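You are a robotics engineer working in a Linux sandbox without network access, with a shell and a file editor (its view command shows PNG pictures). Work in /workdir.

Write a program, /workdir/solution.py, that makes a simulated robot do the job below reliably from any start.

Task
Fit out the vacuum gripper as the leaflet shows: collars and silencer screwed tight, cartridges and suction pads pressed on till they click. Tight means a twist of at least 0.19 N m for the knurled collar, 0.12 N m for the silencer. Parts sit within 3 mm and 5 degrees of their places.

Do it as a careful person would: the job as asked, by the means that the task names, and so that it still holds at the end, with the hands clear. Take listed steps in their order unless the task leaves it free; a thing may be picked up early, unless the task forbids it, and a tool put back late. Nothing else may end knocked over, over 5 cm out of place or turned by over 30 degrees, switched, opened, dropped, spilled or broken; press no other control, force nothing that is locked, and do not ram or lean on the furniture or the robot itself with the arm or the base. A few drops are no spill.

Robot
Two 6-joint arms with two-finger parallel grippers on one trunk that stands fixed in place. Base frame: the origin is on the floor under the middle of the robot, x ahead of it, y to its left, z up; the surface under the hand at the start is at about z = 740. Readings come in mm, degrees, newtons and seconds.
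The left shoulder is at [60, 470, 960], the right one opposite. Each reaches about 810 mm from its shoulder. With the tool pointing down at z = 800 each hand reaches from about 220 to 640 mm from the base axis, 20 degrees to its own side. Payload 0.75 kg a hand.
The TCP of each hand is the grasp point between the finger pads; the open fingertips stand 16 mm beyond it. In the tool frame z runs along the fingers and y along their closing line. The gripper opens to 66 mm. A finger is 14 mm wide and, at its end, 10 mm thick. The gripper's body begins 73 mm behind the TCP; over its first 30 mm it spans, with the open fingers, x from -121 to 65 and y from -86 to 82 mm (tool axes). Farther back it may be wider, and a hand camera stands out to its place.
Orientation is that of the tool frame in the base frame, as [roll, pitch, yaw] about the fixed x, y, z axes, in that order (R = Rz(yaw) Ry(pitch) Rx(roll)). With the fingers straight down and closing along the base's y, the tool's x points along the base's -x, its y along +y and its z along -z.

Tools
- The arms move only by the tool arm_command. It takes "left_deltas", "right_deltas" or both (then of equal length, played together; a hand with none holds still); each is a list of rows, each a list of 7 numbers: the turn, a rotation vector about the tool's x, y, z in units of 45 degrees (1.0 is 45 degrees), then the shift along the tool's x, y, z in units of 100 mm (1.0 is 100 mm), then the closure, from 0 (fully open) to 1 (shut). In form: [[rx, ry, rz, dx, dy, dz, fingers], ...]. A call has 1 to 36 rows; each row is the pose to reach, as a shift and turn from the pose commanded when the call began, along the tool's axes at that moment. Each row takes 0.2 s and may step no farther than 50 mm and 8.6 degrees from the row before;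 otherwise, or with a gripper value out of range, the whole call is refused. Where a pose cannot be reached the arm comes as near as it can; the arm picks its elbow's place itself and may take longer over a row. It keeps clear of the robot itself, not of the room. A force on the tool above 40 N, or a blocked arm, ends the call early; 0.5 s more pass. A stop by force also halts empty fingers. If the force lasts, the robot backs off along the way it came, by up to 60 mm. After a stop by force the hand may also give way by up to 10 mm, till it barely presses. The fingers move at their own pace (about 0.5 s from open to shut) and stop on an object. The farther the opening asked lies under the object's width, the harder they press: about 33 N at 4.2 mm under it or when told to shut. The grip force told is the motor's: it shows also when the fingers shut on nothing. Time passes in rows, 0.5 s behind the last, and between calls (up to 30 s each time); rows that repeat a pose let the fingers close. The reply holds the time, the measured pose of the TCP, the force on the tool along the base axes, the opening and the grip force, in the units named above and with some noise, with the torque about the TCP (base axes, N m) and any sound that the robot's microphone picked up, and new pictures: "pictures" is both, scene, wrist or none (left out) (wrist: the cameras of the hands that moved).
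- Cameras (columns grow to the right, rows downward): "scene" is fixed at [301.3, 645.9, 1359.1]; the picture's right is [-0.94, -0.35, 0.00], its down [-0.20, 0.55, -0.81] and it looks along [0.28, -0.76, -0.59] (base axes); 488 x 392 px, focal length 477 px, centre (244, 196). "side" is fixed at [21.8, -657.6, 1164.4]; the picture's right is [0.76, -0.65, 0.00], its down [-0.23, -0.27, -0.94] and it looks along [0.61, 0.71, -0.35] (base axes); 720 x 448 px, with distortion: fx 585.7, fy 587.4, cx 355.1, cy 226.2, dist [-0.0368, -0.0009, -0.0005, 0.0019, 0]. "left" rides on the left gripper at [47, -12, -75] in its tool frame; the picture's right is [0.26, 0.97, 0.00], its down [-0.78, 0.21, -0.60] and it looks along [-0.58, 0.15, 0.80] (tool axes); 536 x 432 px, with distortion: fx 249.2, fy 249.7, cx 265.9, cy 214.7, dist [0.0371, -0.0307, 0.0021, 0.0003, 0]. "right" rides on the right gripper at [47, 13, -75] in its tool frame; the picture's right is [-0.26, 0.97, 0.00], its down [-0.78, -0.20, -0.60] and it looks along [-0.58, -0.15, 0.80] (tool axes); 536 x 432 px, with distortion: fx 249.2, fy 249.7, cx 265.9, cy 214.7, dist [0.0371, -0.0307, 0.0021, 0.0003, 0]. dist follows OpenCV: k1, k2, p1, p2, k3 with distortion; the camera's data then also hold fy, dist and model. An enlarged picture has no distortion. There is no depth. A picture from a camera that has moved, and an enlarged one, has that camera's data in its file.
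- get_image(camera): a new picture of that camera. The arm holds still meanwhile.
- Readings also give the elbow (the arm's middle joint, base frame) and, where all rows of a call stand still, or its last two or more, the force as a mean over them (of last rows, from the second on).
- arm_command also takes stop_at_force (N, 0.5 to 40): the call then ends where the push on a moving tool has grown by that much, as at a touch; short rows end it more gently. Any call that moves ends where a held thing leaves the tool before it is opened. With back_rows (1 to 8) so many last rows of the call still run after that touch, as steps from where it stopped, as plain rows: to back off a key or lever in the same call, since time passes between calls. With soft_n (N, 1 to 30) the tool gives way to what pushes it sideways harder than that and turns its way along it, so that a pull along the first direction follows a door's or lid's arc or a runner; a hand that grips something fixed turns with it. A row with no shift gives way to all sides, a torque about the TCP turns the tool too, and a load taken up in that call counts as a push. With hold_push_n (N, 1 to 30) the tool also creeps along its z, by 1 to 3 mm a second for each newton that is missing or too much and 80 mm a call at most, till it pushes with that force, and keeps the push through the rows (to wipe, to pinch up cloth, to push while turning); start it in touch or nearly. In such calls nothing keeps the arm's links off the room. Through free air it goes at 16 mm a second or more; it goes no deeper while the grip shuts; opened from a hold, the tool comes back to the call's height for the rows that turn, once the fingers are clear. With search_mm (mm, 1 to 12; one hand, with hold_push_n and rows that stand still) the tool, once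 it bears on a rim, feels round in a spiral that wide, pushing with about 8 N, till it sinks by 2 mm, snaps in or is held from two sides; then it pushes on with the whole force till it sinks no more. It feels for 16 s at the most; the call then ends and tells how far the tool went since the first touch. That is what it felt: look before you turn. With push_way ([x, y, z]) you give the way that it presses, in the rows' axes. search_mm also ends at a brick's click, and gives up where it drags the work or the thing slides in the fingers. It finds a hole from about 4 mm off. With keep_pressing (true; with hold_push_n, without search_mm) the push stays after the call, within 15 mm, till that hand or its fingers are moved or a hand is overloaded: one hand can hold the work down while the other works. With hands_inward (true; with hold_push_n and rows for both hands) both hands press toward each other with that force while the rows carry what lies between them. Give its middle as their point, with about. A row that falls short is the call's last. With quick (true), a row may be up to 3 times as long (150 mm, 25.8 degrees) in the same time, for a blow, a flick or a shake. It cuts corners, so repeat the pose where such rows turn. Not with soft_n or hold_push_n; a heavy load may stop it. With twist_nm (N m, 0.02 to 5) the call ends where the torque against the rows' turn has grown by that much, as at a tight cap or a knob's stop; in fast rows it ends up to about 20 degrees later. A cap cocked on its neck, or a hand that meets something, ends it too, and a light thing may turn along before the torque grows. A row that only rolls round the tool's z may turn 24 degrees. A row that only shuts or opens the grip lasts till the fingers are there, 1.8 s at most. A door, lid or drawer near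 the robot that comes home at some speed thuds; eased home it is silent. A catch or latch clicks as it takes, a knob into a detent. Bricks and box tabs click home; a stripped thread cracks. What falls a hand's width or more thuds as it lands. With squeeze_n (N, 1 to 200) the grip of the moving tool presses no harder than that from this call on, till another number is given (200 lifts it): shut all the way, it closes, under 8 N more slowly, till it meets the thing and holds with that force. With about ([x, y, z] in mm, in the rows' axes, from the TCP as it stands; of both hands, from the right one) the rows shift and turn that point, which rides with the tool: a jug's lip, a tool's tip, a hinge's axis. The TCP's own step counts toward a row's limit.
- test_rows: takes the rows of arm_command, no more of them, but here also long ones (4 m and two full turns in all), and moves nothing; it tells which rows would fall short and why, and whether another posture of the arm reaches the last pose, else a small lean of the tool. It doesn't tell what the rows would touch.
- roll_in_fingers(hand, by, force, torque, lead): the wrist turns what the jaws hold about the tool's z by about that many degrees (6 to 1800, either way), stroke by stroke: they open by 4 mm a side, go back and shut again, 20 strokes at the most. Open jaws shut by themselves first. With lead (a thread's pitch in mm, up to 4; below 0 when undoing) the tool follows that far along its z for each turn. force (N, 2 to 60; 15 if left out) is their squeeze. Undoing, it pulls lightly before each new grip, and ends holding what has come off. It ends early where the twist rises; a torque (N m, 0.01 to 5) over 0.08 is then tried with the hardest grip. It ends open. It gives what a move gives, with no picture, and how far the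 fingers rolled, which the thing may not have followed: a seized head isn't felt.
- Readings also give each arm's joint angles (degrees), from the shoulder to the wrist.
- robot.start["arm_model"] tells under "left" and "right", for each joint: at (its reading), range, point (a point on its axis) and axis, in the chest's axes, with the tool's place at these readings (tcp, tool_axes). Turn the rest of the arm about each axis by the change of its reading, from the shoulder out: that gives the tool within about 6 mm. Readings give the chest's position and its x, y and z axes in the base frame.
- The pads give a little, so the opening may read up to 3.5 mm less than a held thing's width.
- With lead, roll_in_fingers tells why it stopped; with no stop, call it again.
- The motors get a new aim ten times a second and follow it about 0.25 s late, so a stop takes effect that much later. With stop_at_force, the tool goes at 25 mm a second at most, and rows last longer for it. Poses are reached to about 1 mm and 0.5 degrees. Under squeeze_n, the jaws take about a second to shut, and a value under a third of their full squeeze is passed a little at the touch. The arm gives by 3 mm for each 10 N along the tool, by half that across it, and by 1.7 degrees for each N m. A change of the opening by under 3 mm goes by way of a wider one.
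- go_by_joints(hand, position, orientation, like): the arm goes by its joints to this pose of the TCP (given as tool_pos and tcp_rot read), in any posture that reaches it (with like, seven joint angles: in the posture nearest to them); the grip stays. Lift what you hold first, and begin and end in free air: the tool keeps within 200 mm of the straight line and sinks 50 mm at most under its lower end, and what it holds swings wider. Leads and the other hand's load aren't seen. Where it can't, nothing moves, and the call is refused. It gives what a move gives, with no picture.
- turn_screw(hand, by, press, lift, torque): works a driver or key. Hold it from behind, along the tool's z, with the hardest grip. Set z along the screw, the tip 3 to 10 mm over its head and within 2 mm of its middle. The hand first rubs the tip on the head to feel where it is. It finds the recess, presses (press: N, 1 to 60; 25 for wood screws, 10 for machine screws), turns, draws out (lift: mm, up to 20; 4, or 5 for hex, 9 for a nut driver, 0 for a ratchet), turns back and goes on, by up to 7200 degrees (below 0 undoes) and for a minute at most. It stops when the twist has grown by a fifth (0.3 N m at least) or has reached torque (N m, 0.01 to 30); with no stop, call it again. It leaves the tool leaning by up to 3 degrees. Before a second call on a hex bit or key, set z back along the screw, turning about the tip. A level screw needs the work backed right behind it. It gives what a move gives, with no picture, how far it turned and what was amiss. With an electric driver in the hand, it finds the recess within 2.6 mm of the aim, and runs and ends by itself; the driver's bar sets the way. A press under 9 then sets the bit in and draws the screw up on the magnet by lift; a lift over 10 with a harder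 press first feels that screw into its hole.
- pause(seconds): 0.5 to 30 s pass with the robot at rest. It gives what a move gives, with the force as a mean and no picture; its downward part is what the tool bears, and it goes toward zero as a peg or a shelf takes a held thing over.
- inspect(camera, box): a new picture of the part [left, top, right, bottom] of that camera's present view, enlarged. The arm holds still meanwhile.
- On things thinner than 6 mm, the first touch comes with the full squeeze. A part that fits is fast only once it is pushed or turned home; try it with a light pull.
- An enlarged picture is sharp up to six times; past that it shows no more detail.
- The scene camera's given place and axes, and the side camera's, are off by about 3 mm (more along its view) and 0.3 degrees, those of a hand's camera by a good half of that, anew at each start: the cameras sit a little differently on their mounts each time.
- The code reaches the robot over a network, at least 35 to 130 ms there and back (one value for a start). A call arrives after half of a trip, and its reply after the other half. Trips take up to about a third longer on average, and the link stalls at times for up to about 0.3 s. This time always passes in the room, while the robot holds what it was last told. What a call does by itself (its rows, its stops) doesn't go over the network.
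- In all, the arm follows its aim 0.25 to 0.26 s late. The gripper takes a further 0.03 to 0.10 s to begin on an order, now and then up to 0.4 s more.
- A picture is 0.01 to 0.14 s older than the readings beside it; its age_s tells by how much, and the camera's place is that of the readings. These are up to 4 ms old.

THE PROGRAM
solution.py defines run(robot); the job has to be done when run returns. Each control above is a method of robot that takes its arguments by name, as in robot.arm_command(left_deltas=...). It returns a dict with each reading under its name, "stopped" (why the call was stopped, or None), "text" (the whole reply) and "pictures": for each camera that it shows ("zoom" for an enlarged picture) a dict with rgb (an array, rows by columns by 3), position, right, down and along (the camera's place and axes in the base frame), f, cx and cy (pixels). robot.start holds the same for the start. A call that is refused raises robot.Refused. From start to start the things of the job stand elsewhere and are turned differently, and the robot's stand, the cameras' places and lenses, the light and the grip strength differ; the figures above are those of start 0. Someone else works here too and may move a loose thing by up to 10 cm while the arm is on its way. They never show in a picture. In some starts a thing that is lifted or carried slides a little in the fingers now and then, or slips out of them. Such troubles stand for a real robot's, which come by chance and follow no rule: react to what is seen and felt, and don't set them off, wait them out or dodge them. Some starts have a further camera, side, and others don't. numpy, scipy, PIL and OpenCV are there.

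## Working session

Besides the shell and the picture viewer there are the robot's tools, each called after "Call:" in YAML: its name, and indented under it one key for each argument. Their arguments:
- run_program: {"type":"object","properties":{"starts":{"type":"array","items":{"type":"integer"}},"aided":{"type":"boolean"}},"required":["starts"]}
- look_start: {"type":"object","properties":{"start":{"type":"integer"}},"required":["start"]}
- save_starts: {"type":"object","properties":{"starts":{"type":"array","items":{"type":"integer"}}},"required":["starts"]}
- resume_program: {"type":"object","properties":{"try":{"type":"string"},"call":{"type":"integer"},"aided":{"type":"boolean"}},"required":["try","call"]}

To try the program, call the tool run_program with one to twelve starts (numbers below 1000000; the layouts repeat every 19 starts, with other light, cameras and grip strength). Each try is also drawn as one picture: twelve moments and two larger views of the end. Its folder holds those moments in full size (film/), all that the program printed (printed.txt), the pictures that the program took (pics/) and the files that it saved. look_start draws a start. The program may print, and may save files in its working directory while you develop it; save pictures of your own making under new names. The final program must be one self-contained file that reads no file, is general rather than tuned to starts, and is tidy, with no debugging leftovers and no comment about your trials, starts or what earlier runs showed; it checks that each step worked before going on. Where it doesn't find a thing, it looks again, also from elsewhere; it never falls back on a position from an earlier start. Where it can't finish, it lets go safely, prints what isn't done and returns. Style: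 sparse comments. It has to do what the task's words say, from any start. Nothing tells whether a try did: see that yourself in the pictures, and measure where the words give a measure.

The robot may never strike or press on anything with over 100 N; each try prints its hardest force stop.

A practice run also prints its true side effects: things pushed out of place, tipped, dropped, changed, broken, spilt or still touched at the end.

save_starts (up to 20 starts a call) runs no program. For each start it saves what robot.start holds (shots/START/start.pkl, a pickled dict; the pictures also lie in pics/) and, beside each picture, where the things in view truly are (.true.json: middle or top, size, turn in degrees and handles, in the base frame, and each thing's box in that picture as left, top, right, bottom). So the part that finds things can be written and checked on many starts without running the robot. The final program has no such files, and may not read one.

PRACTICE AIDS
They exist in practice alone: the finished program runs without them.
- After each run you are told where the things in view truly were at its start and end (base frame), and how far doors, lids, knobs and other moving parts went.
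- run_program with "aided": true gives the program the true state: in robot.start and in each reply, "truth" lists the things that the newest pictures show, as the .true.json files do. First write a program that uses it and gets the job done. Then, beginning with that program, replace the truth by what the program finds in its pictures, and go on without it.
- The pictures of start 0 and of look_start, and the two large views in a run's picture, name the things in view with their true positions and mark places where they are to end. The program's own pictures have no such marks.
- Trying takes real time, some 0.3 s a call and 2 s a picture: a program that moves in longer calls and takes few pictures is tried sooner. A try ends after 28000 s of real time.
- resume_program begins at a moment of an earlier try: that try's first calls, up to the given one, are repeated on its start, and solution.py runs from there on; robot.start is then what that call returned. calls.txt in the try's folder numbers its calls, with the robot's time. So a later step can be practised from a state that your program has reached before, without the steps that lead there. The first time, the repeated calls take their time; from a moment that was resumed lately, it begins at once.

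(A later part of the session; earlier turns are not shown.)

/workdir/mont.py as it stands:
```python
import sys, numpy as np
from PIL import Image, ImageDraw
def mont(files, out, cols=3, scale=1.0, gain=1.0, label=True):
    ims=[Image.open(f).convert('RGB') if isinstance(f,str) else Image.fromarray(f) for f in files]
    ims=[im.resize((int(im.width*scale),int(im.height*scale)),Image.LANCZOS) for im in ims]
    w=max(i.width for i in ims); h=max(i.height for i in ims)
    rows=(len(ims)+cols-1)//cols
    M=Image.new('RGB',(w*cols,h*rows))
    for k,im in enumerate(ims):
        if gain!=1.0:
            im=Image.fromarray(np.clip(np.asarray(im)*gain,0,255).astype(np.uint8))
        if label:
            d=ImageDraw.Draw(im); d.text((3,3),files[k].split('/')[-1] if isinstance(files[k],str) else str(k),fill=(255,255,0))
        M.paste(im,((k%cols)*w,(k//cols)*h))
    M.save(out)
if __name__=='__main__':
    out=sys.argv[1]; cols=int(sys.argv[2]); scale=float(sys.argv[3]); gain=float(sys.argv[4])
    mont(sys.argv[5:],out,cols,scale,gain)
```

Call:
run_program:
  starts: [1,7,12]
  aided: true

```text
start 1: the program ran to its end; ended at 191 s after 156 calls; force stops 1, the hardest at 40 N; side effects: none; picture: runs/011_start1/film.png
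truly, at the start (base frame, mm): spacer sleeve middle [592.0, 151.0, 765.0], turned 58.0 degrees; spacer sleeve middle [560.0, 100.0, 765.0], turned 58.0 degrees; spacer sleeve middle [544.0, 180.0, 765.0], turned 58.0 degrees; spacer sleeve middle [512.0, 129.0, 765.0], turned 58.0 degrees; knurled collar middle [497.0, 210.0, 760.0], turned 58.0 degrees; large suction pad middle [494.0, -101.0, 772.0], turned 100.0 degrees; knurled collar middle [465.0, 159.0, 760.0], turned 58.0 degrees; large suction pad middle [434.0, -185.0, 772.0], turned 100.0 degrees; knurled collar middle [449.0, 240.0, 760.0], turned 58.0 degrees; small suction pad middle [507.0, -172.0, 772.0], turned 100.0 degrees; knurled collar middle [417.0, 189.0, 760.0], turned 58.0 degrees; small suction pad middle [421.0, -114.0, 772.0], turned 100.0 degrees; silencer middle [583.0, -122.0, 784.0], turned 100.0 degrees; ejector cartridge middle [575.0, -75.0, 771.0], turned 100.0 degrees; filter cartridge middle [591.0, -169.0, 768.0], turned 100.0 degrees; pad board middle [504.0, -136.0, 753.0], turned -80.0 degrees
truly, at the end (base frame, mm): spacer sleeve middle [592.0, 151.0, 765.0], turned 58.0 degrees; spacer sleeve middle [560.0, 100.0, 765.0], turned 58.0 degrees; spacer sleeve middle [544.0, 180.0, 765.0], turned 58.0 degrees; spacer sleeve middle [512.0, 129.0, 765.0], turned 58.0 degrees; knurled collar middle [497.0, 210.0, 760.0], turned 58.0 degrees; large suction pad middle [494.0, -101.0, 772.0], turned 100.0 degrees; knurled collar middle [465.0, 159.0, 760.0], turned 58.0 degrees; large suction pad middle [434.0, -185.0, 772.0], turned 100.0 degrees; knurled collar middle [449.0, 240.0, 760.0], turned 58.0 degrees; small suction pad middle [360.0, -68.0, 858.0], turned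 118.0 degrees; knurled collar middle [417.0, 189.0, 760.0], turned 58.0 degrees; small suction pad middle [421.0, -114.0, 772.0], turned 100.0 degrees; silencer middle [410.0, 20.0, 827.0], turned 108.0 degrees; ejector cartridge middle [575.0, -75.0, 771.0], turned 100.0 degrees; filter cartridge middle [410.0, -24.0, 806.0], turned 97.0 degrees; sleeve board middle [505.0, 170.0, 750.0], turned -122.0 degrees
truly, parts that move: brown mailer left inner wall turns from 90 (shut) to 0 (open) degrees: -0 at the start, -0 to -0 on the way, -0 at the end
^^^^^^^^^^^^^^^^^
  File "solution.py", line 685, in follow
    path.append(self.solve(T, path[-1]))
                ~~~~~~~~~~^^^^^^^^^^^^^
  File "solution.py", line 651, in solve
    raise Trouble("the %s hand cannot reach there" % self.hand)
<run_path>.Trouble: the right hand cannot reach there

start 7: the program ran to its end; ended at 303 s after 203 calls; force stops 0; side effects: none; picture: runs/011_start7/film.png
truly, at the start (base frame, mm): spacer sleeve middle [515.0, 130.0, 765.0], turned 61.0 degrees; spacer sleeve middle [486.0, 78.0, 765.0], turned 61.0 degrees; spacer sleeve middle [466.0, 157.0, 765.0], turned 61.0 degrees; spacer sleeve middle [437.0, 105.0, 765.0], turned 61.0 degrees; knurled collar middle [417.0, 184.0, 760.0], turned 61.0 degrees; large suction pad middle [429.0, -185.0, 772.0], turned 107.0 degrees; knurled collar middle [388.0, 132.0, 760.0], turned 61.0 degrees; large suction pad middle [379.0, -276.0, 772.0], turned 107.0 degrees; knurled collar middle [368.0, 212.0, 760.0], turned 61.0 degrees; small suction pad middle [450.0, -254.0, 772.0], turned 107.0 degrees; knurled collar middle [339.0, 159.0, 760.0], turned 61.0 degrees; small suction pad middle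 [358.0, -207.0, 772.0], turned 107.0 degrees; silencer middle [519.0, -195.0, 784.0], turned 107.0 degrees; ejector cartridge middle [505.0, -149.0, 771.0], turned 107.0 degrees; filter cartridge middle [534.0, -241.0, 768.0], turned 107.0 degrees; sleeve board middle [427.0, 145.0, 750.0], turned -119.0 degrees
truly, at the end (base frame, mm): spacer sleeve middle [515.0, 130.0, 765.0], turned 61.0 degrees; spacer sleeve middle [486.0, 78.0, 765.0], turned 61.0 degrees; spacer sleeve middle [310.0, 58.0, 815.0], turned 50.0 degrees; spacer sleeve middle [437.0, 105.0, 765.0], turned 61.0 degrees; knurled collar middle [417.0, 184.0, 760.0], turned 61.0 degrees; large suction pad middle [429.0, -185.0, 772.0], turned 107.0 degrees; knurled collar middle [388.0, 132.0, 760.0], turned 61.0 degrees; large suction pad middle [379.0, -276.0, 772.0], turned 107.0 degrees; knurled collar middle [368.0, 212.0, 760.0], turned 61.0 degrees; small suction pad middle [450.0, -254.0, 772.0], turned 107.0 degrees; knurled collar middle [310.0, 58.0, 832.0], turned 34.0 degrees; small suction pad middle [358.0, -207.0, 772.0], turned 107.0 degrees; silencer middle [519.0, -195.0, 784.0], turned 107.0 degrees; ejector cartridge middle [505.0, -149.0, 771.0], turned 107.0 degrees; filter cartridge middle [534.0, -241.0, 768.0], turned 107.0 degrees; brown mailer left inner wall middle [331.0, -537.0, 741.0], turned to -0.0 degrees (shut 90.0, open 0.0)
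truly, parts that move: brown mailer left inner wall turns from 90 (shut) to 0 (open) degrees: -0 at the start, -0 to -0 on the way, -0 at the end

start 12: the program ran to its end; ended at 385 s after 258 calls; force stops 0; side effects: none; picture: runs/011_start12/film.png
truly, at the start (base frame, mm): spacer sleeve middle [546.0, 281.0, 765.0], turned 69.0 degrees; spacer sleeve middle [525.0, 225.0, 765.0], turned 69.0 degrees; spacer sleeve middle [493.0, 301.0, 765.0], turned 69.0 degrees; spacer sleeve middle [472.0, 244.0, 765.0], turned 69.0 degrees; knurled collar middle [441.0, 320.0, 760.0], turned 69.0 degrees; large suction pad middle [514.0, -95.0, 772.0], turned 67.0 degrees; knurled collar middle [420.0, 264.0, 760.0], turned 69.0 degrees; large suction pad middle [418.0, -133.0, 772.0], turned 67.0 degrees; knurled collar middle [388.0, 340.0, 760.0], turned 69.0 degrees; small suction pad middle [486.0, -162.0, 772.0], turned 67.0 degrees; knurled collar middle [367.0, 284.0, 760.0], turned 69.0 degrees; small suction pad middle [445.0, -67.0, 772.0], turned 67.0 degrees; silencer middle [577.0, -161.0, 784.0], turned 67.0 degrees; ejector cartridge middle [596.0, -116.0, 771.0], turned 67.0 degrees; filter cartridge middle [559.0, -205.0, 768.0], turned 67.0 degrees; sleeve board middle [457.0, 282.0, 750.0], turned -111.0 degrees
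truly, at the end (base frame, mm): spacer sleeve middle [360.0, 208.0, 815.0], turned 48.0 degrees; spacer sleeve middle [525.0, 225.0, 765.0], turned 69.0 degrees; spacer sleeve middle [494.0, 301.0, 765.0], turned 69.0 degrees; spacer sleeve middle [472.0, 245.0, 765.0], turned 69.0 degrees; knurled collar middle [441.0, 320.0, 760.0], turned 69.0 degrees; large suction pad middle [514.0, -95.0, 772.0], turned 67.0 degrees; knurled collar middle [420.0, 264.0, 760.0], turned 69.0 degrees; large suction pad middle [418.0, -133.0, 772.0], turned 67.0 degrees; knurled collar middle [360.0, 208.0, 832.0], turned 36.0 degrees; small suction pad middle [486.0, -162.0, 772.0], turned 67.0 degrees; knurled collar middle [368.0, 284.0, 760.0], turned 69.0 degrees; small suction pad middle [445.0, -67.0, 772.0], turned 67.0 degrees; silencer middle [577.0, -161.0, 784.0], turned 67.0 degrees; ejector cartridge middle [596.0, -116.0, 771.0], turned 67.0 degrees; filter cartridge middle [559.0, -205.0, 768.0], turned 67.0 degrees; brown mailer left front ear middle [307.0, -465.0, 741.0], turned to -0.0 degrees (shut 90.0, open 0.0)
truly, parts that move: brown mailer left front ear turns from 90 (shut) to 0 (open) degrees: -0 at the start, -0 to -0 on the way, -0 at the end
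```

```bash
cd /workdir && cat > so.sh <<'E'
#!/bin/bash
# so.sh run from-pattern
sed -n "/$2/,\$p" runs/$1/out.txt | sed 's/[a-z]* joints allow[^]]*]//; s/ t [0-9.]* tip \[[^]]*\]//; s/  */ /g' | cut -c1-${3:-170}
E
chmod +x so.sh; grep -c LOST runs/011*/out.txt; ./so.sh 011_start7 'plan collar' | tail -n +8
```

```text
runs/011_start1/out.txt:0
runs/011_start12/out.txt:0
runs/011_start7/out.txt:0
miss [ 0.06 -0.69 0.46]
 truth [337.8 159.86 754. ] knurled collar [339.0, 159.0, 760.0] yaw 61.0 tilt 0 [754.0, 766.0]
#60 shut F [-2.7 2. 6.4] T [-0.01, 0.06, 0.02] o 22.2 32.8 | 
hold [-0.91 -0.4 -1.18]
#61 lifted F [ 0.8 -0.6 -4. ] T [-0.14, -0.08, 0.0] o 22.2 32.5 | 
#62 look lifted 0.49 491 [ 1.24 -0.83 0.46] [ 0.29 -0.24 0.15] grip 0.58 n33 [0.21 0.03 0.29] [ 0.2 -1.32 -0. ]
 truth [340.97 159.16 788.4 ] knurled collar [341.0, 159.0, 789.0] yaw 62.0 tilt 0 [782.0, 795.0]
#66 look over 0.65 980 [0.73 0.71 1.52] [-0.14 0.27 0.1 ] grip 0.63 n33 [0.04 0.01 0.37] [ 0.21 1.42 -0. ]
 truth [311.72 61.24 894.85] knurled collar [312.0, 60.0, 894.0] yaw 52.0 tilt 0 [888.0, 900.0]
#68 look near 0.64 975 [-0.35 -0.38 -0.46] [ 0.06 0.04 -0.07] grip 0.59 n33 [-0.13 0.05 -0.22] [ 0.09 -0.46 -0. ]
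 truth [309.12 58.25 871.05] knurled collar [310.0, 58.0, 870.0] yaw 52.0 tilt 0 [864.0, 876.0]
miss [ 0.19 0.67 -0.76]
#71 look entry 0.64 954 [-0.24 0.24 -0.1 ] [ 0.08 0. -0.05] grip 0.55 n32 [-0.17 0.08 -0.41] [-0.04 -0.95 0. ]
 truth [309.03 58.37 861.08] knurled collar [309.0, 58.0, 860.0] yaw 52.0 tilt 0 [854.0, 866.0]
miss [ 0.27 0.5 -1.08] tilt [-0.41 1.46]
#73 sink 2 foot [ 0.53 -1.19 5.75] F [-0.4 -1.4 2. ] T [0.14, 0.08, 0.01] o 22.2 33.5 | 
#74 sink 4 foot [-0.22 0.07 3.37] F [ 1.2 -1. 1.4] T [0.12, 0.07, 0.02] o 22.2 32.8 | 
#75 sink 6 foot [-0.25 0.11 2.05] F [-1.3 1.5 1.1] T [0.1, 0.11, 0.04] o 22.2 33.1 | 
#76 sink 8 foot [ 0.03 -0.36 1.21] F [-1.1 1.2 5.6] T [0.1, 0.21, 0.0] o 22.2 33.2 | 
#77 sink 10 foot [ 0.03 -0.36 1.21] F [ 0.5 -0.3 10.8] T [0.23, 0.24, 0.02] o 22.2 33.5 | 
#78 open F [-1.7 0.9 0.8] T [-0.11, -0.03, 0.01] o 39.1 0.0 | 
#79 look open 0.63 1101 [-0.3 0.04 -0.28] [-0.08 -0.1 0.07] 
 truth [309.34 58.72 831. ] knurled collar [310.0, 58.0, 841.0] yaw 52.0 tilt 0 [835.0, 847.0]
#82 look pre 0.66 1210 [-0.62 0.62 -0.2 ] [-0.04 -0.1 -0.01] 
miss [ 0.52 -0.47 -0.88]
#85 look pre 0.64 1120 [-0.16 -0.31 -0.11] [-0.07 -0.07 -0.07] 
miss [0.21 0.58 0.44] axis [-0. 0.22]
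 miss [ 0.07 -0.27 1.64]
#90 grip F [ 1.4 -2.1 4.5] T [0.13, 0.21, -0.01] o 23.1 9.3 | 
#91 stroke 0 turned 279 tz -0.07 None F [-0.2 0.5 2.7] T [0.18, 0.09, 0.07] o 22.8 7.9 | 
 truth knurled collar [310.0, 58.0, 840.0] yaw 139.0 tilt 0 [834.0, 846.0]
 miss [ 0.04 -0.94 1.67]
#95 grip F [-0.8 0.3 0.4] T [0.08, -0.09, 0.01] o 23.9 6.4 | 
#96 stroke 1 turned 280 tz -0.06 None F [ 0.9 -2. -0.5] T [0.09, 0.02, 0.06] o 22.6 8.4 | 
 truth knurled collar [310.0, 58.0, 839.0] yaw -131.0 tilt 0 [833.0, 845.0]
 miss [ 0.14 -0.43 0.87]
#101 grip F [-2.6 2.9 1.9] T [0.01, -0.12, -0.07] o 23.6 6.2 | 
#102 stroke 2 turned 280 tz -0.03 None F [-0.5 0. 1.2] T [0.21, 0.05, 0.03] o 22.8 9.1 | 
 truth knurled collar [310.0, 58.0, 838.0] yaw -41.0 tilt 0 [832.0, 844.0]
 miss [-1.09 -0.02 -0.02]
#107 grip F [-0.5 0. 1.2] T [0.04, -0.11, -0.04] o 23.7 6.6 | 
#108 stroke 3 turned 279 tz -0.00 None F [ 1. -2.2 0.8] T [0.12, -0.06, 0.0] o 22.8 9.4 | 
 truth knurled collar [310.0, 58.0, 836.0] yaw 49.0 tilt 0 [830.0, 842.0]
 miss [-0.43 -0.15 -0.24]
#112 grip F [-0.8 0.7 0.3] T [0.03, -0.1, -0.02] o 23.6 5.8 | 
#113 stroke 4 turned 280 tz 0.01 None F [ 2.3 -4.2 -0.5] T [0.26, 0.01, -0.01] o 22.8 8.3 | 
 truth knurled collar [310.0, 58.0, 835.0] yaw 139.0 tilt 0 [829.0, 841.0]
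 miss [ 0.19 -1.18 -0.47]
#117 grip F [-1.4 3.2 0.4] T [-0.23, 0.02, 0.05] o 23.9 6.9 | 
#118 stroke 5 turned 280 tz -0.04 None F [-1.4 2.2 -0.3] T [-0.09, -0.11, 0.04] o 22.7 9.3 | 
 truth knurled collar [310.0, 58.0, 834.0] yaw -131.0 tilt 0 [828.0, 840.0]
 miss [-0.02 -0.16 -1.73]
#125 grip F [-3.4 5.2 0.5] T [-0.17, 0.01, -0.01] o 22.8 8.3 | 
#126 stroke 6 turned 280 tz -0.06 None F [-0.4 2.2 0.4] T [0.19, 0.07, 0.06] o 22.8 8.3 | 
 truth knurled collar [310.0, 58.0, 833.0] yaw -41.0 tilt 0 [827.0, 839.0]
 miss [-0.22 0.16 0.22]
#132 grip F [ 0.7 -1.1 2.7] T [0.16, -0.03, 0.0] o 23.8 6.7 | 
#133 stroke 7 turned 279 tz -0.10 None F [ 2.8 -2.5 0.6] T [0.0, -0.01, 0.1] o 22.7 8.8 | 
 truth knurled collar [310.0, 58.0, 832.0] yaw 51.0 tilt 0 [826.0, 838.0]
 miss [ 0.64 0.67 -0.62]
#140 grip F [-3. 5.6 0.1] T [-0.21, -0.02, -0.04] o 23.5 5.9 | 
#141 stroke 8 turned 22 tz 0.01 stopped in row 3 (left hand): the torque grew by the amount asked; the commanded pose is now the measured one F [ 2.8 -3.4 1.2] T [0.11, 0
 truth knurled collar [310.0, 58.0, 832.0] yaw 47.0 tilt 0 [826.0, 838.0]
 miss [ 0.17 -0.28 1.16]
#147 grip F [-0.6 0.5 -0.6] T [0.02, -0.14, 0.02] o 24.2 7.0 | 
#148 sq 8 cmd 4 turned 2.8 tz -0.12 F [-1.8 0.7 -0.4] T [-0.18, -0.03, 0.12] o 24.2 7.5 | 
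#149 sq 8 cmd 8 turned 7.0 tz -0.12 F [-1.5 0.7 -0.2] T [-0.21, -0.01, 0.12] o 24.4 7.4 | 
#150 sq 8 cmd 12 turned 11.0 tz -0.08 F [-1. 0.7 -0.1] T [-0.18, -0.04, 0.08] o 24.4 7.5 | 
#151 sq 8 cmd 16 turned 15.1 tz -0.09 F [ 0.4 -0.2 0.4] T [-0.04, 0.05, 0.09] o 24.7 7.4 | 
#152 sq 8 cmd 20 turned 19.7 tz -0.01 F [-0.5 -0.1 -0.5] T [0.01, -0.11, 0.01] o 24.6 6.6 | 
#153 sq 8 cmd 24 turned 23.4 tz -0.08 F [ 2.9 -4.3 3.3] T [0.14, 0.19, 0.08] o 23.7 5.6 | 
#154 sq 8 cmd 28 turned 28.3 tz 0.02 F [ 3.5 -4.9 3.4] T [0.21, 0.04, -0.02] o 22.9 8.1 | 
#155 sq 8 cmd 32 turned 31.1 tz -0.04 F [-0.6 1.4 -0.7] T [-0.16, -0.06, 0.04] o 22.8 7.8 | 
#156 sq 8 cmd 36 turned 34.6 tz -0.23 F [ 1.3 -5.2 2.2] T [0.14, 0.16, 0.23] o 22.6 8.0 | 
#157 sq 8 cmd 40 turned 38.6 tz -0.19 F [-0.5 -0.1 0.4] T [-0.19, -0.04, 0.19] o 23.5 9.4 | 
#158 sq 8 cmd 44 turned 43.0 tz -0.17 F [ 0.5 -1.3 1. ] T [0.15, 0.19, 0.17] o 24.0 7.4 | 
#159 sq 8 cmd 48 turned 47.4 tz -0.12 F [ 1.9 -3.4 0. ] T [0.18, 0.01, 0.12] o 24.3 8.4 | 
#160 sq 8 cmd 52 turned 50.8 tz -0.14 F [-2.2 3.9 0.1] T [-0.16, 0.01, 0.14] o 24.4 8.4 | 
#161 sq 8 cmd 56 turned 55.2 tz -0.08 F [-1.1 1.6 0.5] T [-0.14, 0.01, 0.08] o 24.2 8.8 | 
 truth knurled collar [310.0, 58.0, 832.0] yaw 46.0 tilt 0 [826.0, 838.0]
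 miss [ 0.26 -1.1 1.14]
#166 grip F [-3.5 6.2 0.2] T [-0.26, 0.0, 0.03] o 23.9 12.3 | 
#167 sq 15 cmd 4 turned 2.9 tz -0.18 F [-4. 3.9 -0.5] T [-0.18, -0.09, 0.18] o 23.9 14.2 | 
#168 sq 15 cmd 8 turned 7.1 tz -0.15 F [-3.1 3.7 -0.3] T [-0.19, -0.07, 0.15] o 24.6 13.6 | 
#169 sq 15 cmd 12 turned 10.8 tz -0.13 F [-3.7 4.9 -0.1] T [-0.2, -0.03, 0.13] o 24.6 14.3 | 
#170 sq 15 cmd 16 turned 14.8 tz -0.17 F [-1.3 1.7 -0.2] T [-0.23, -0.07, 0.17] o 24.6 13.1 | 
#171 sq 15 cmd 20 turned 19.6 tz -0.08 F [-1.4 1.2 -0.4] T [-0.08, -0.13, 0.08] o 24.0 12.7 | 
#172 sq 15 cmd 24 turned 23.5 tz -0.07 F [-1. 0.5 -0.2] T [-0.19, -0.04, 0.07] o 23.9 12.0 | 
#173 sq 15 cmd 28 turned 28.2 tz -0.02 F [-0.1 -0.4 1.1] T [0.14, -0.07, 0.02] o 22.9 14.7 | 
#174 sq 15 cmd 32 turned 31.4 tz -0.06 F [-0.9 0. -0.9] T [-0.12, 0.02, 0.06] o 22.6 13.8 | 
#175 sq 15 cmd 36 turned 34.3 tz -0.22 F [-2.6 3.7 0.3] T [-0.12, -0.08, 0.22] o 22.6 13.3 | 
#176 sq 15 cmd 40 turned 38.3 tz -0.29 F [-2.8 3.7 -0.5] T [-0.08, -0.03, 0.29] o 22.8 14.1 | 
#177 sq 15 cmd 44 turned 42.1 tz -0.24 F [-2.6 1.4 0. ] T [-0.14, -0.12, 0.24] o 23.1 15.0 | 
#178 sq 15 cmd 48 turned 46.2 tz -0.27 F [-4.1 3.9 0.2] T [-0.12, -0.1, 0.27] o 23.7 16.3 | 
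#179 sq 15 cmd 52 turned 50.5 tz -0.22 F [-0.5 0.8 0.8] T [0.19, 0.04, 0.22] o 23.5 17.4 | 
#180 sq 15 cmd 56 turned 54.9 tz -0.20 F [-2.8 3.6 0.3] T [-0.18, -0.06, 0.2] o 24.1 16.7 | 
 truth knurled collar [310.0, 58.0, 832.0] yaw 42.0 tilt 0 [826.0, 838.0]
 miss [-0.91 -0.12 0.12]
#184 grip F [-1.5 1.3 0.4] T [-0.08, -0.18, 0.0] o 23.2 33.4 | 
#185 sq 200 cmd 4 turned 1.0 tz -0.39 F [-2.3 1.7 -0.4] T [-0.04, -0.17, 0.39] o 23.2 33.1 | 
#186 sq 200 cmd 8 turned 4.8 tz -0.45 F [-1.2 0.2 -0.1] T [-0.03, -0.07, 0.45] o 23.3 33.2 | 
#187 sq 200 cmd 12 turned 9.2 tz -0.40 F [-0.6 0.5 0.4] T [-0.05, -0.04, 0.4] o 23.6 33.0 | 
#188 sq 200 cmd 16 turned 13.4 tz -0.33 F [-3.9 3.9 0.2] T [-0.14, -0.15, 0.33] o 24.0 33.0 | 
#189 sq 200 cmd 20 turned 17.7 tz -0.29 F [-3. 3.3 0. ] T [-0.14, -0.12, 0.29] o 24.0 33.1 | 
#190 sq 200 cmd 24 turned 22.4 tz -0.24 F [ 0. -3.1 2.5] T [0.21, 0.18, 0.24] o 24.0 33.1 | 
#191 sq 200 cmd 28 turned 26.4 tz -0.15 F [-1.4 1.4 0.4] T [-0.02, 0.06, 0.15] o 23.7 33.3 | 
#192 sq 200 cmd 32 turned 30.8 tz -0.12 F [-3.8 4.3 0.5] T [-0.18, -0.1, 0.12] o 23.1 33.0 | 
#193 sq 200 cmd 36 turned 35.8 tz 0.01 F [-2.2 3.9 -0.1] T [-0.2, -0.05, -0.01] o 22.5 33.1 | 
#194 sq 200 cmd 40 turned 38.8 tz -0.16 F [-2.5 3.8 0.2] T [-0.23, -0.06, 0.16] o 22.4 33.2 | 
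#195 sq 200 cmd 44 turned 41.1 tz -0.44 F [-1.4 -0.5 1.5] T [0.18, 0.09, 0.44] o 22.4 33.3 | 
#196 sq 200 cmd 48 turned 43.9 tz -0.58 F [-1.3 0.3 1.3] T [0.21, 0.11, 0.58] o 22.5 33.2 | 
#197 sq 200 cmd 52 turned 48.0 tz -0.56 F [-3.4 2.4 -1. ] T [0.04, -0.18, 0.56] o 22.8 32.9 | 
#198 sq 200 cmd 56 turned 52.6 tz -0.46 F [-3. 3.2 0. ] T [-0.07, -0.2, 0.46] o 23.2 33.3 | 
 truth knurled collar [310.0, 58.0, 832.0] yaw 34.0 tilt 0 [826.0, 838.0]
```

```bash
cd /workdir && ./so.sh 011_start12 'look pre' 150 | grep -v ' miss\|grip F' | sed 's/knurled collar//; s/stopped in row.*measured one/STOP/' | awk '/ sq /{printf "%s/%s/%s ", $7,$9,$(NF-2); next}{print}' | cut -c1-330; ./so.sh 011_start1 'plan filter' 200 | grep -v 'look\|^miss\|^hold' | head -90
```

```text
#85 look pre 0.70 602 [-0.61 0.83 -0.7 ] [ 0.04 -0.3 -0.11] 
miss [-0.38 0.67 0.59]
#92 look pre 0.68 550 [ 0.45 -0.15 0.24] [-0.15 -0.17 0.2 ] 
miss [-0.34 0.39 -0.16] axis [ 8.42 -7.41]
#100 stroke 0 turned 159 tz -0.06 None F [-3.3 1.5 6.3] T [0.12, 0.31, 0.04] o 23.8 9.2 | 
 truth  [360.0, 208.0, 840.0] yaw -98.0 tilt 0 [834.0, 846.0]
#105 stroke 1 turned 160 tz -0.14 None F [-2.5 1.1 0.5] T [-0.17, -0.05, 0.13] o 23.9 7.3 | 
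 truth  [360.0, 208.0, 840.0] yaw 126.0 tilt 0 [834.0, 846.0]
#110 stroke 2 turned 159 tz -0.04 None F [-3.6 2.7 4.6] T [-0.08, 0.01, 0.03] o 25.4 7.9 | 
 truth  [360.0, 208.0, 839.0] yaw -27.0 tilt 0 [833.0, 845.0]
#117 stroke 3 turned 160 tz -0.00 None F [ 1.3 -2.8 1.6] T [0.16, 0.19, 0.0] o 24.1 9.5 | 
 truth  [360.0, 208.0, 838.0] yaw 171.0 tilt 0 [832.0, 844.0]
#122 stroke 4 turned 159 tz -0.03 None F [ 0.2 -2.6 1.1] T [-0.13, -0.02, 0.02] o 25.7 9.0 | 
 truth  [360.0, 208.0, 838.0] yaw 12.0 tilt 0 [832.0, 844.0]
#128 stroke 5 turned 159 tz -0.09 None F [0.9 0.2 0.9] T [0.04, 0.14, 0.08] o 24.0 9.2 | 
 truth  [360.0, 208.0, 837.0] yaw -143.0 tilt 0 [831.0, 843.0]
#134 stroke 6 turned 160 tz 0.02 None F [-1.7 -0.5 2. ] T [0.06, 0.06, -0.02] o 24.3 6.1 | 
 truth  [360.0, 208.0, 837.0] yaw 80.0 tilt 0 [831.0, 843.0]
#139 stroke 7 turned 160 tz -0.09 None F [-1.4 0.5 2.4] T [0.02, 0.15, 0.07] o 25.2 7.9 | 
 truth  [360.0, 208.0, 836.0] yaw -82.0 tilt 0 [830.0, 842.0]
#145 stroke 8 turned 159 tz -0.11 None F [ 1. -1.3 1.1] T [-0.12, -0.03, 0.1] o 24.3 9.3 | 
 truth  [360.0, 208.0, 835.0] yaw 126.0 tilt 0 [829.0, 841.0]
#150 stroke 9 turned 160 tz -0.02 None F [-0.2 -1.1 -0.3] T [-0.04, -0.11, 0.03] o 25.7 8.8 | 
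 truth  [360.0, 208.0, 835.0] yaw -33.0 tilt 0 [829.0, 841.0]
#158 stroke 10 turned 160 tz -0.04 None F [-3.7 2.2 2.6] T [0.0, 0.11, 0.03] o 23.8 8.8 | 
 truth  [360.0, 208.0, 834.0] yaw 172.0 tilt 0 [828.0, 840.0]
#165 stroke 11 turned 160 tz -0.01 None F [ 1.8 -2.4 -0.7] T [0.14, 0.21, 0.0] o 24.7 7.1 | 
 truth  [360.0, 208.0, 833.0] yaw 36.0 tilt 0 [827.0, 839.0]
#170 stroke 12 turned 160 tz -0.01 None F [ 1.2 -2.9 -0.7] T [-0.06, -0.1, 0.02] o 26.0 9.4 | 
 truth  [360.0, 208.0, 833.0] yaw -124.0 tilt 0 [827.0, 839.0]
#178 stroke 13 turned 159 tz -0.15 None F [-4.8 4.6 3.7] T [-0.13, 0.06, 0.13] o 24.1 9.2 | 
 truth  [360.0, 208.0, 832.0] yaw 83.0 tilt 0 [826.0, 838.0]
#185 stroke 14 turned 159 tz -0.15 None F [ 3.1 -1.8 0.5] T [0.11, 0.17, 0.15] o 24.9 7.5 | 
 truth  [360.0, 208.0, 832.0] yaw 46.0 tilt 0 [826.0, 838.0]
#192 stroke 15 turned 128 tz 0.11 STOP F [-0
 truth  [360.0, 208.0, 832.0] yaw 45.0 tilt 0 [826.0, 838.0]
3.6/0.00/23.4 6.8/-0.05/23.3 10.9/-0.05/23.5 14.4/-0.18/24.0 18.7/-0.08/24.1 22.1/-0.14/24.3 27.0/-0.10/24.4 31.0/-0.13/24.7 34.7/-0.14/24.4 38.9/-0.11/24.3 43.2/-0.03/24.0 47.4/-0.03/23.6 50.8/-0.04/23.3 54.9/-0.20/23.7  truth  [360.0, 208.0, 832.0] yaw 44.0 tilt 0 [826.0, 838.0]
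4.1/-0.01/23.3 7.1/-0.06/22.6 10.5/-0.20/22.7 14.6/-0.20/23.3 18.6/-0.17/23.5 22.3/-0.28/23.7 27.0/-0.16/24.0 30.6/-0.16/24.1 34.6/-0.15/24.1 39.5/-0.09/24.1 43.7/-0.01/24.0 47.3/-0.12/23.6 52.4/0.03/23.3 55.5/-0.12/23.2  truth  [360.0, 208.0, 832.0] yaw 41.0 tilt 0 [826.0, 838.0]
3.9/0.06/23.2 7.7/-0.00/23.0 10.3/-0.13/22.6 13.0/-0.29/22.6 16.5/-0.50/22.8 21.0/-0.38/23.4 25.8/-0.29/23.5 30.5/-0.14/23.5 33.8/-0.30/23.8 38.4/-0.29/24.3 42.7/-0.13/24.4 47.0/-0.13/23.4 51.0/-0.06/23.6 55.1/-0.09/23.2  truth  [360.0, 208.0, 832.0] yaw 36.0 tilt 0 [826.0, 838.0]
==== plan filter 11.886579837602005 6.000000000000026
replan 16.431127069925765 11.999999999999986
 truth [ 598.55 -171.62 750. ] filter cartridge [591.0, -169.0, 768.0] yaw 100.0 tilt 0 [750.0, 786.0]
#20 shut F [0.3 0.2 1.2] T [-0.07, 0.12, -0.03] o 19.4 33.1 | 
#21 lifted F [ 1.4 0.9 -4.7] T [0.09, -0.07, -0.01] o 19.4 33.2 | 
 truth [ 600.01 -171.24 798.23] filter cartridge [592.0, -168.0, 797.0] yaw 100.0 tilt 1 [779.0, 815.0]
 truth [417.49 -34.25 857.3 ] filter cartridge [413.0, -29.0, 856.0] yaw 97.0 tilt 1 [838.0, 875.0]
 truth [415.05 -29.45 835.7 ] filter cartridge [411.0, -24.0, 835.0] yaw 97.0 tilt 2 [816.0, 854.0]
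 truth [413.48 -29.94 822.31] filter cartridge [409.0, -24.0, 822.0] yaw 97.0 tilt 2 [803.0, 840.0]
#37 sink 3 foot [ 0.15 0.19 16.46] F [-5.6 -5.9 1.6] T [-0.06, 0.11, -0.02] o 19.4 33.3 | 
#38 sink 6 foot [ 1.46 0.19 13.65] F [-3.4 -3.6 1.6] T [-0.08, 0.08, -0.02] o 19.4 32.9 | 
#39 sink 9 foot [ 1.55 0.27 12.7 ] F [ 0.4 -1.1 4.4] T [-0.17, 0.14, 0.02] o 19.4 33.3 | 
#40 sink 12 foot [ 1.25 -0.1 9.73] F [-0.4 -1.6 5.2] T [-0.16, 0.13, -0.01] o 19.4 33.0 | 
#41 sink 15 foot [ 1.2 -0.2 6.84] F [1.2 0.6 6.2] T [-0.12, 0.15, 0.01] o 19.4 32.9 | 
#42 sink 18 foot [1.63 0.31 6.46] F [-0.4 -1.2 9.6] T [-0.16, 0.16, 0.0] o 19.4 33.5 | 
#43 sink 21 foot [1.59 0.25 5.02] F [ 0. -2.2 10.6] T [-0.14, 0.2, 0.0] o 19.4 32.8 | 
#44 sink 24 foot [1.52 0.15 3.6 ] F [ 1. -0.8 9.6] T [-0.11, 0.13, -0.01] o 19.4 32.8 | 
#45 sink 27 foot [ 1.26 -0.19 1.18] F [ 0.9 -1.2 12.5] T [-0.07, 0.12, 0.0] o 19.4 33.2 | heard: snap
#46 sink 30 foot [1.47 0.05 1.28] F [ 0.8 -0.6 15.4] T [-0.07, 0.1, 0.04] o 19.4 33.2 | 
#47 sink 33 foot [ 1.73 -0.22 1.3 ] F [-0.3 -3.5 18.1] T [-0.09, 0.11, 0.0] o 19.4 32.7 | 
#48 sink 36 foot [1.94 0.01 1.41] F [-1.2 -3.5 19.2] T [-0.14, 0.11, -0.05] o 19.4 33.1 | 
#49 sink 39 foot [2.1 0.19 1.54] F [-1.1 -4.4 21.9] T [-0.12, 0.11, -0.01] o 19.4 33.4 | 
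#50 sink 42 foot [ 2.37 -0.05 0.65] F [-1.9 -5. 24.1] T [-0.1, 0.04, -0.04] o 19.4 32.6 | 
#51 sink 45 foot [ 2.61 0.25 -0.16] F [-1.5 -4.6 25.8] T [-0.02, -0.04, -0.06] o 19.4 33.0 | 
#52 sink 48 foot [2.56 1.78 0.09] F [-1.5 -5. 27.1] T [-0.03, -0.05, -0.05] o 19.4 32.7 | 
#53 sink 51 foot [ 3.04 1.78 -0.67] F [ 0.2 -2.6 26.5] T [-0.02, -0.02, -0.06] o 19.4 32.8 | 
#54 sink 54 foot [ 2.81 1.46 -1.94] F [ 2.4 0. 28.1] T [-0.06, -0.05, -0.04] o 19.4 32.9 | 
 truth [415.89 -28.66 804.92] filter cartridge [410.0, -24.0, 806.0] yaw 97.0 tilt 1 [788.0, 824.0]
#56 open F [-3.4 -4.2 -0.1] T [0.06, -0.12, 0.01] o 24.1 0.1 | stops so far: 1, the hardest at 40 N stopped in row 1 (right hand): the force on the tool passed its limit at 40 N (the readings are from
 truth [414.16 -29.37 788. ] filter cartridge [410.0, -24.0, 806.0] yaw 97.0 tilt 0 [788.0, 824.0]
==== plan small pad 0.0 0.0
replan 0.0 0.0
 truth [ 511.16 -177.1 754. ] small suction pad [507.0, -172.0, 772.0] yaw 100.0 tilt 0 [754.0, 790.0]
#78 shut F [-7.3 -5.6 1.1] T [0.13, -0.12, 0.0] o 28.1 33.1 | stops so far: 1, the hardest at 40 N
#79 lifted F [ 1.6 1.7 -3.3] T [0.02, -0.12, 0.02] o 28.1 33.2 | stops so far: 1, the hardest at 40 N
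 truth [ 512.82 -175.17 800.98] small suction pad [508.0, -170.0, 802.0] yaw 100.0 tilt 1 [784.0, 820.0]
 truth [367.25 -76.32 906.58] small suction pad [363.0, -71.0, 906.0] yaw 118.0 tilt 0 [888.0, 925.0]
 truth [361.63 -72.43 883.49] small suction pad [358.0, -67.0, 883.0] yaw 118.0 tilt 1 [865.0, 902.0]
 truth [363.85 -73.31 872.58] small suction pad [360.0, -67.0, 872.0] yaw 118.0 tilt 1 [854.0, 891.0]
#91 sink 3 foot [-0.54 -0.48 11.55] F [-0.1 1.1 3.9] T [-0.12, 0.08, 0.02] o 28.1 32.8 | stops so far: 1, the hardest at 40 N
#92 sink 6 foot [-0.53 -0.47 9.76] F [-0.6 -1.6 4. ] T [-0.12, 0.09, 0.01] o 28.1 32.8 | stops so far: 1, the hardest at 40 N
#93 sink 9 foot [0.14 0.35 7.44] F [ 0. -1. 6.2] T [-0.18, 0.13, 0.01] o 28.1 32.9 | stops so far: 1, the hardest at 40 N
#94 sink 12 foot [0.37 0.61 5.92] F [2. 1.4 8.8] T [-0.16, 0.12, -0.02] o 28.1 33.2 | stops so far: 1, the hardest at 40 N
#95 sink 15 foot [0.72 1.02 5.31] F [1.2 2.8 8.8] T [-0.15, 0.05, 0.0] o 28.1 33.1 | stops so far: 1, the hardest at 40 N
#96 sink 18 foot [0.55 0.76 1.8 ] F [2.1 2.9 8.5] T [-0.08, 0.03, -0.01] o 28.1 32.9 | heard: snap stops so far: 1, the hardest at 40 N
#97 sink 21 foot [0.61 0.81 0.8 ] F [ 1.5 1.4 10.3] T [-0.09, 0.08, 0.02] o 28.1 32.8 | stops so far: 1, the hardest at 40 N
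#98 sink 24 foot [1.39 0.34 0.21] F [ 2.9 3.2 16.1] T [-0.09, 0.07, -0.05] o 28.1 32.7 | stops so far: 1, the hardest at 40 N
#99 sink 27 foot [1.75 0.76 0.01] F [ 2.3 2.4 17.9] T [-0.08, 0.15, -0.03] o 28.1 33.3 | stops so far: 1, the hardest at 40 N
#100 sink 30 foot [2.24 1.33 0.73] F [ 2.1 2.5 18.3] T [-0.04, 0.16, -0.05] o 28.1 32.9 | stops so far: 1, the hardest at 40 N
#101 sink 33 foot [2.19 1.22 0.36] F [ 3.2 3.9 19.8] T [-0.05, 0.12, -0.03] o 28.1 32.2 | stops so far: 1, the hardest at 40 N
#102 sink 36 foot [2.23 1.22 0.5 ] F [ 2.9 4.2 24.1] T [-0.05, 0.12, -0.03] o 28.1 32.5 | stops so far: 1, the hardest at 40 N
#103 sink 39 foot [ 2.54 1.59 -0.06] F [ 3. 4.3 27. ] T [-0.02, 0.16, -0.05] o 28.1 32.5 | stops so far: 1, the hardest at 40 N
#104 sink 42 foot [2.95 1.48 0.59] F [ 4.4 4.6 29.3] T [-0.02, 0.14, -0.03] o 28.1 33.4 | stops so far: 1, the hardest at 40 N
#105 sink 45 foot [ 2.99 1.47 -0.2 ] F [ 5.9 6.4 31.2] T [-0.03, 0.16, -0.05] o 28.1 33.0 | stops so far: 1, the hardest at 40 N
#106 sink 48 foot [ 3.21 1.72 -0.4 ] F [ 6.3 7.3 32.3] T [-0.01, 0.17, -0.04] o 27.9 33.0 | stops so far: 1, the hardest at 40 N
#107 sink 51 foot [ 2.44 0.73 -1.65] F [ 7.2 7.9 34.5] T [0.02, 0.09, -0.05] o 27.8 32.7 | stops so far: 1, the hardest at 40 N
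 truth [364.35 -73.46 857.31] small suction pad [360.0, -68.0, 858.0] yaw 118.0 tilt 2 [839.0, 877.0]
#109 open F [0.2 0.4 1.7] T [0.09, -0.05, -0.02] o 44.2 0.1 | stops so far: 1, the hardest at 40 N
 truth [364.21 -73.43 840. ] small suction pad [360.0, -68.0, 858.0] yaw 118.0 tilt 2 [839.0, 877.0]
==== plan silencer 18.938040638542567 18.000000000000007
replan 18.886562395521665 18.000000000000007
 truth [ 586.99 -127. 758. ] silencer [583.0, -122.0, 784.0] yaw 100.0 tilt 0 [758.0, 810.0]
#126 shut F [-5. -4.2 1.2] T [0.1, -0.09, 0.0] o 18.7 32.6 | stops so far: 1, the hardest at 40 N
#127 lifted F [ 2.4 2. -4.5] T [0.09, -0.09, -0.01] o 18.7 33.3 | stops so far: 1, the hardest at 40 N
 truth [ 589.98 -123.93 810.82] silencer [585.0, -120.0, 812.0] yaw 100.0 tilt 0 [786.0, 838.0]
 truth [420.63 10.23 868.24] silencer [416.0, 15.0, 867.0] yaw 107.0 tilt 1 [841.0, 893.0]
 truth [412.66 16.3 842.33] silencer [408.0, 21.0, 842.0] yaw 108.0 tilt 3 [815.0, 868.0]
 truth [412.91 15.93 830.24] silencer [408.0, 21.0, 830.0] yaw 108.0 tilt 3 [803.0, 857.0]
#149 sink 2 foot [ 0.54 -0.25 8.24] F [ 1.9 1.6 -0.4] T [-0.07, 0.01, -0.01] o 18.7 33.0 | stops so far: 1, the hardest at 40 N
#150 sink 4 foot [ 1.55 -0.63 7.82] F [2.1 3.8 0.1] T [-0.12, 0.05, 0.01] o 18.7 32.9 | stops so far: 1, the hardest at 40 N
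#151 sink 6 foot [ 2.07 -0.44 6.49] F [2.6 4.3 1. ] T [-0.11, 0.04, 0.0] o 18.7 33.2 | stops so far: 1, the hardest at 40 N
#152 sink 8 foot [ 0.66 -0.51 4.36] F [1.4 1.7 4.9] T [-0.05, -0.17, 0.0] o 18.7 32.4 | stops so far: 1, the hardest at 40 N
 truth [414.92 15.03 827.21] silencer [410.0, 20.0, 827.0] yaw 108.0 tilt 0 [801.0, 853.0]
#154 open F [1.1 2.5 0.9] T [-0.06, 0.14, 0.02] o 33.5 0.2 | stops so far: 1, the hardest at 40 N
 truth [414.11 14.63 799. ] silencer [410.0, 20.0, 827.0] yaw 108.0 tilt 0 [801.0, 853.0]
Traceback (most recent call last):
 File "solution.py", line 936, in run
 try: main(robot)
 ~~~~^^^^^^^
 File "solution.py", line 1022, in main
 screw(bench,R,t,seat,5,40,20,0,140,12)
 ~~~~~^^^^^^^^^^^^^^^^^^^^^^^^^^^^^^^^^
 File "solution.py", line 996, in screw
 File "solution.py", line 689, in line
 return self.follow(between(self.pose, T, mm, 7), rest, **options)
 ~~~~~~~~~~~^^^^^^^^^^^^^^^^^^^^^^^^^^^^^^^^^^^^^^^^^^^^^^^
 File "solution.py", line 685, in follow
 path.append(self.solve(T, path[-1]))
 ~~~~~~~~~~^^^^^^^^^^^^^
```

```bash
cd /workdir && python3 - <<'E'
import pickle,numpy as np
am,LOG,_,_=pickle.load(open('runs/011_start7/log.pkl','rb'))
print(am['left']['range'],am['right']['range'])
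for n,name,k,r in LOG:
    if n in (88,89,93,94,98,99,100,103,104,105,141): print(n,k.get('left_deltas',[[0]])[-1][2:3],r['left_joint angles'],r['left_ft_torque'],r['stopped'], [x for x in r if x not in LOG[5][3]])
am,LOG,_,_=pickle.load(open('runs/011_start1/log.pkl','rb'))
for n,name,k,r in LOG:
    if n in (45,56): print({a:b for a,b in r.items() if not a.startswith(('left','right','chest','text'))})
E
python3 - <<'E'
import sys; sys.path.insert(0,'/workdir')
from mont import mont
import pickle
mont([pickle.load(open('/workdir/shots/%d/start.pkl'%s,'rb'))['pictures']['scene']['rgb'] for s in (1,2,4,5,7,9,12,13,15,16,17,18)],'/workdir/v/a.png',4,0.8)
E
```

```text
[[-175.0, 175.0], [-104.0, 70.0], [0.0, 0.0], [2.0, 178.0], [-175.0, 175.0], [-105.0, 126.0], [-175.0, 175.0]] [[-175.0, 175.0], [-104.0, 70.0], [0.0, 0.0], [2.0, 178.0], [-175.0, 175.0], [-105.0, 126.0], [-175.0, 175.0]]
88 [0.0] [59.7, 32.6, 0.0, 83.1, -1.9, 63.3, 1.2] [0.12, 0.14, 0.04] None []
89 [-3.111111111111111] [59.6, 32.7, 0.0, 83.2, -1.7, 63.3, 140.3] [0.04, -0.02, 0.0] None []
93 [0.0] [59.6, 32.9, 0.0, 83.1, -2.0, 63.3, -138.8] [0.01, 0.08, 0.01] None ['left_mean force', 'right_mean force']
94 [-6.222222222222222] [59.6, 32.9, 0.0, 83.1, -1.8, 63.5, 140.3] [-0.07, -0.06, 0.0] None []
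98 [0.0] [59.6, 33.0, 0.0, 83.2, -1.9, 63.2, -138.8] [-0.18, -0.01, 0.0] None ['left_mean force', 'right_mean force']
99 [-6.222222222222222] [59.6, 33.0, 0.0, 83.2, -1.7, 63.5, 140.4] [-0.05, -0.05, 0.01] None []
100 [0.0] [59.6, 33.0, 0.0, 83.0, -1.7, 63.5, 140.7] [-0.16, -0.02, -0.03] None []
103 [0.0] [59.5, 33.2, 0.0, 82.7, -1.8, 63.6, -139.0] [-0.15, 0.01, 0.03] None ['left_mean force', 'right_mean force']
104 [0.0] [59.5, 33.2, 0.0, 82.7, -1.8, 63.7, -139.0] [-0.16, -0.01, 0.01] None ['left_mean force', 'right_mean force']
105 [-6.2266666666666675] [59.5, 33.2, 0.0, 82.6, -1.7, 63.6, 140.7] [-0.11, -0.03, 0.0] None []
141 [6.222222222222222] [59.9, 33.6, 0.0, 83.0, -1.6, 62.8, 118.5] [0.11, 0.12, -0.01] stopped in row 3 (left hand): the torque grew by the amount asked; the commanded pose is now the measured one ['stopped in row 3 (left hand)']
{'stopped': None, 't': 64.4, 'heard': 'snap'}
{'stopped': 'stopped in row 1 (right hand): the force on the tool passed its limit at 40 N (the readings are from after the stop); the commanded pose is now the measured one', 't': 75.1, 'stops so far': '1, the hardest at 40 N', 'stopped in row 1 (right hand)': 'the force on the tool passed its limit at 40 N (the readings are from after the stop); the commanded pose is now the measured one'}
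```

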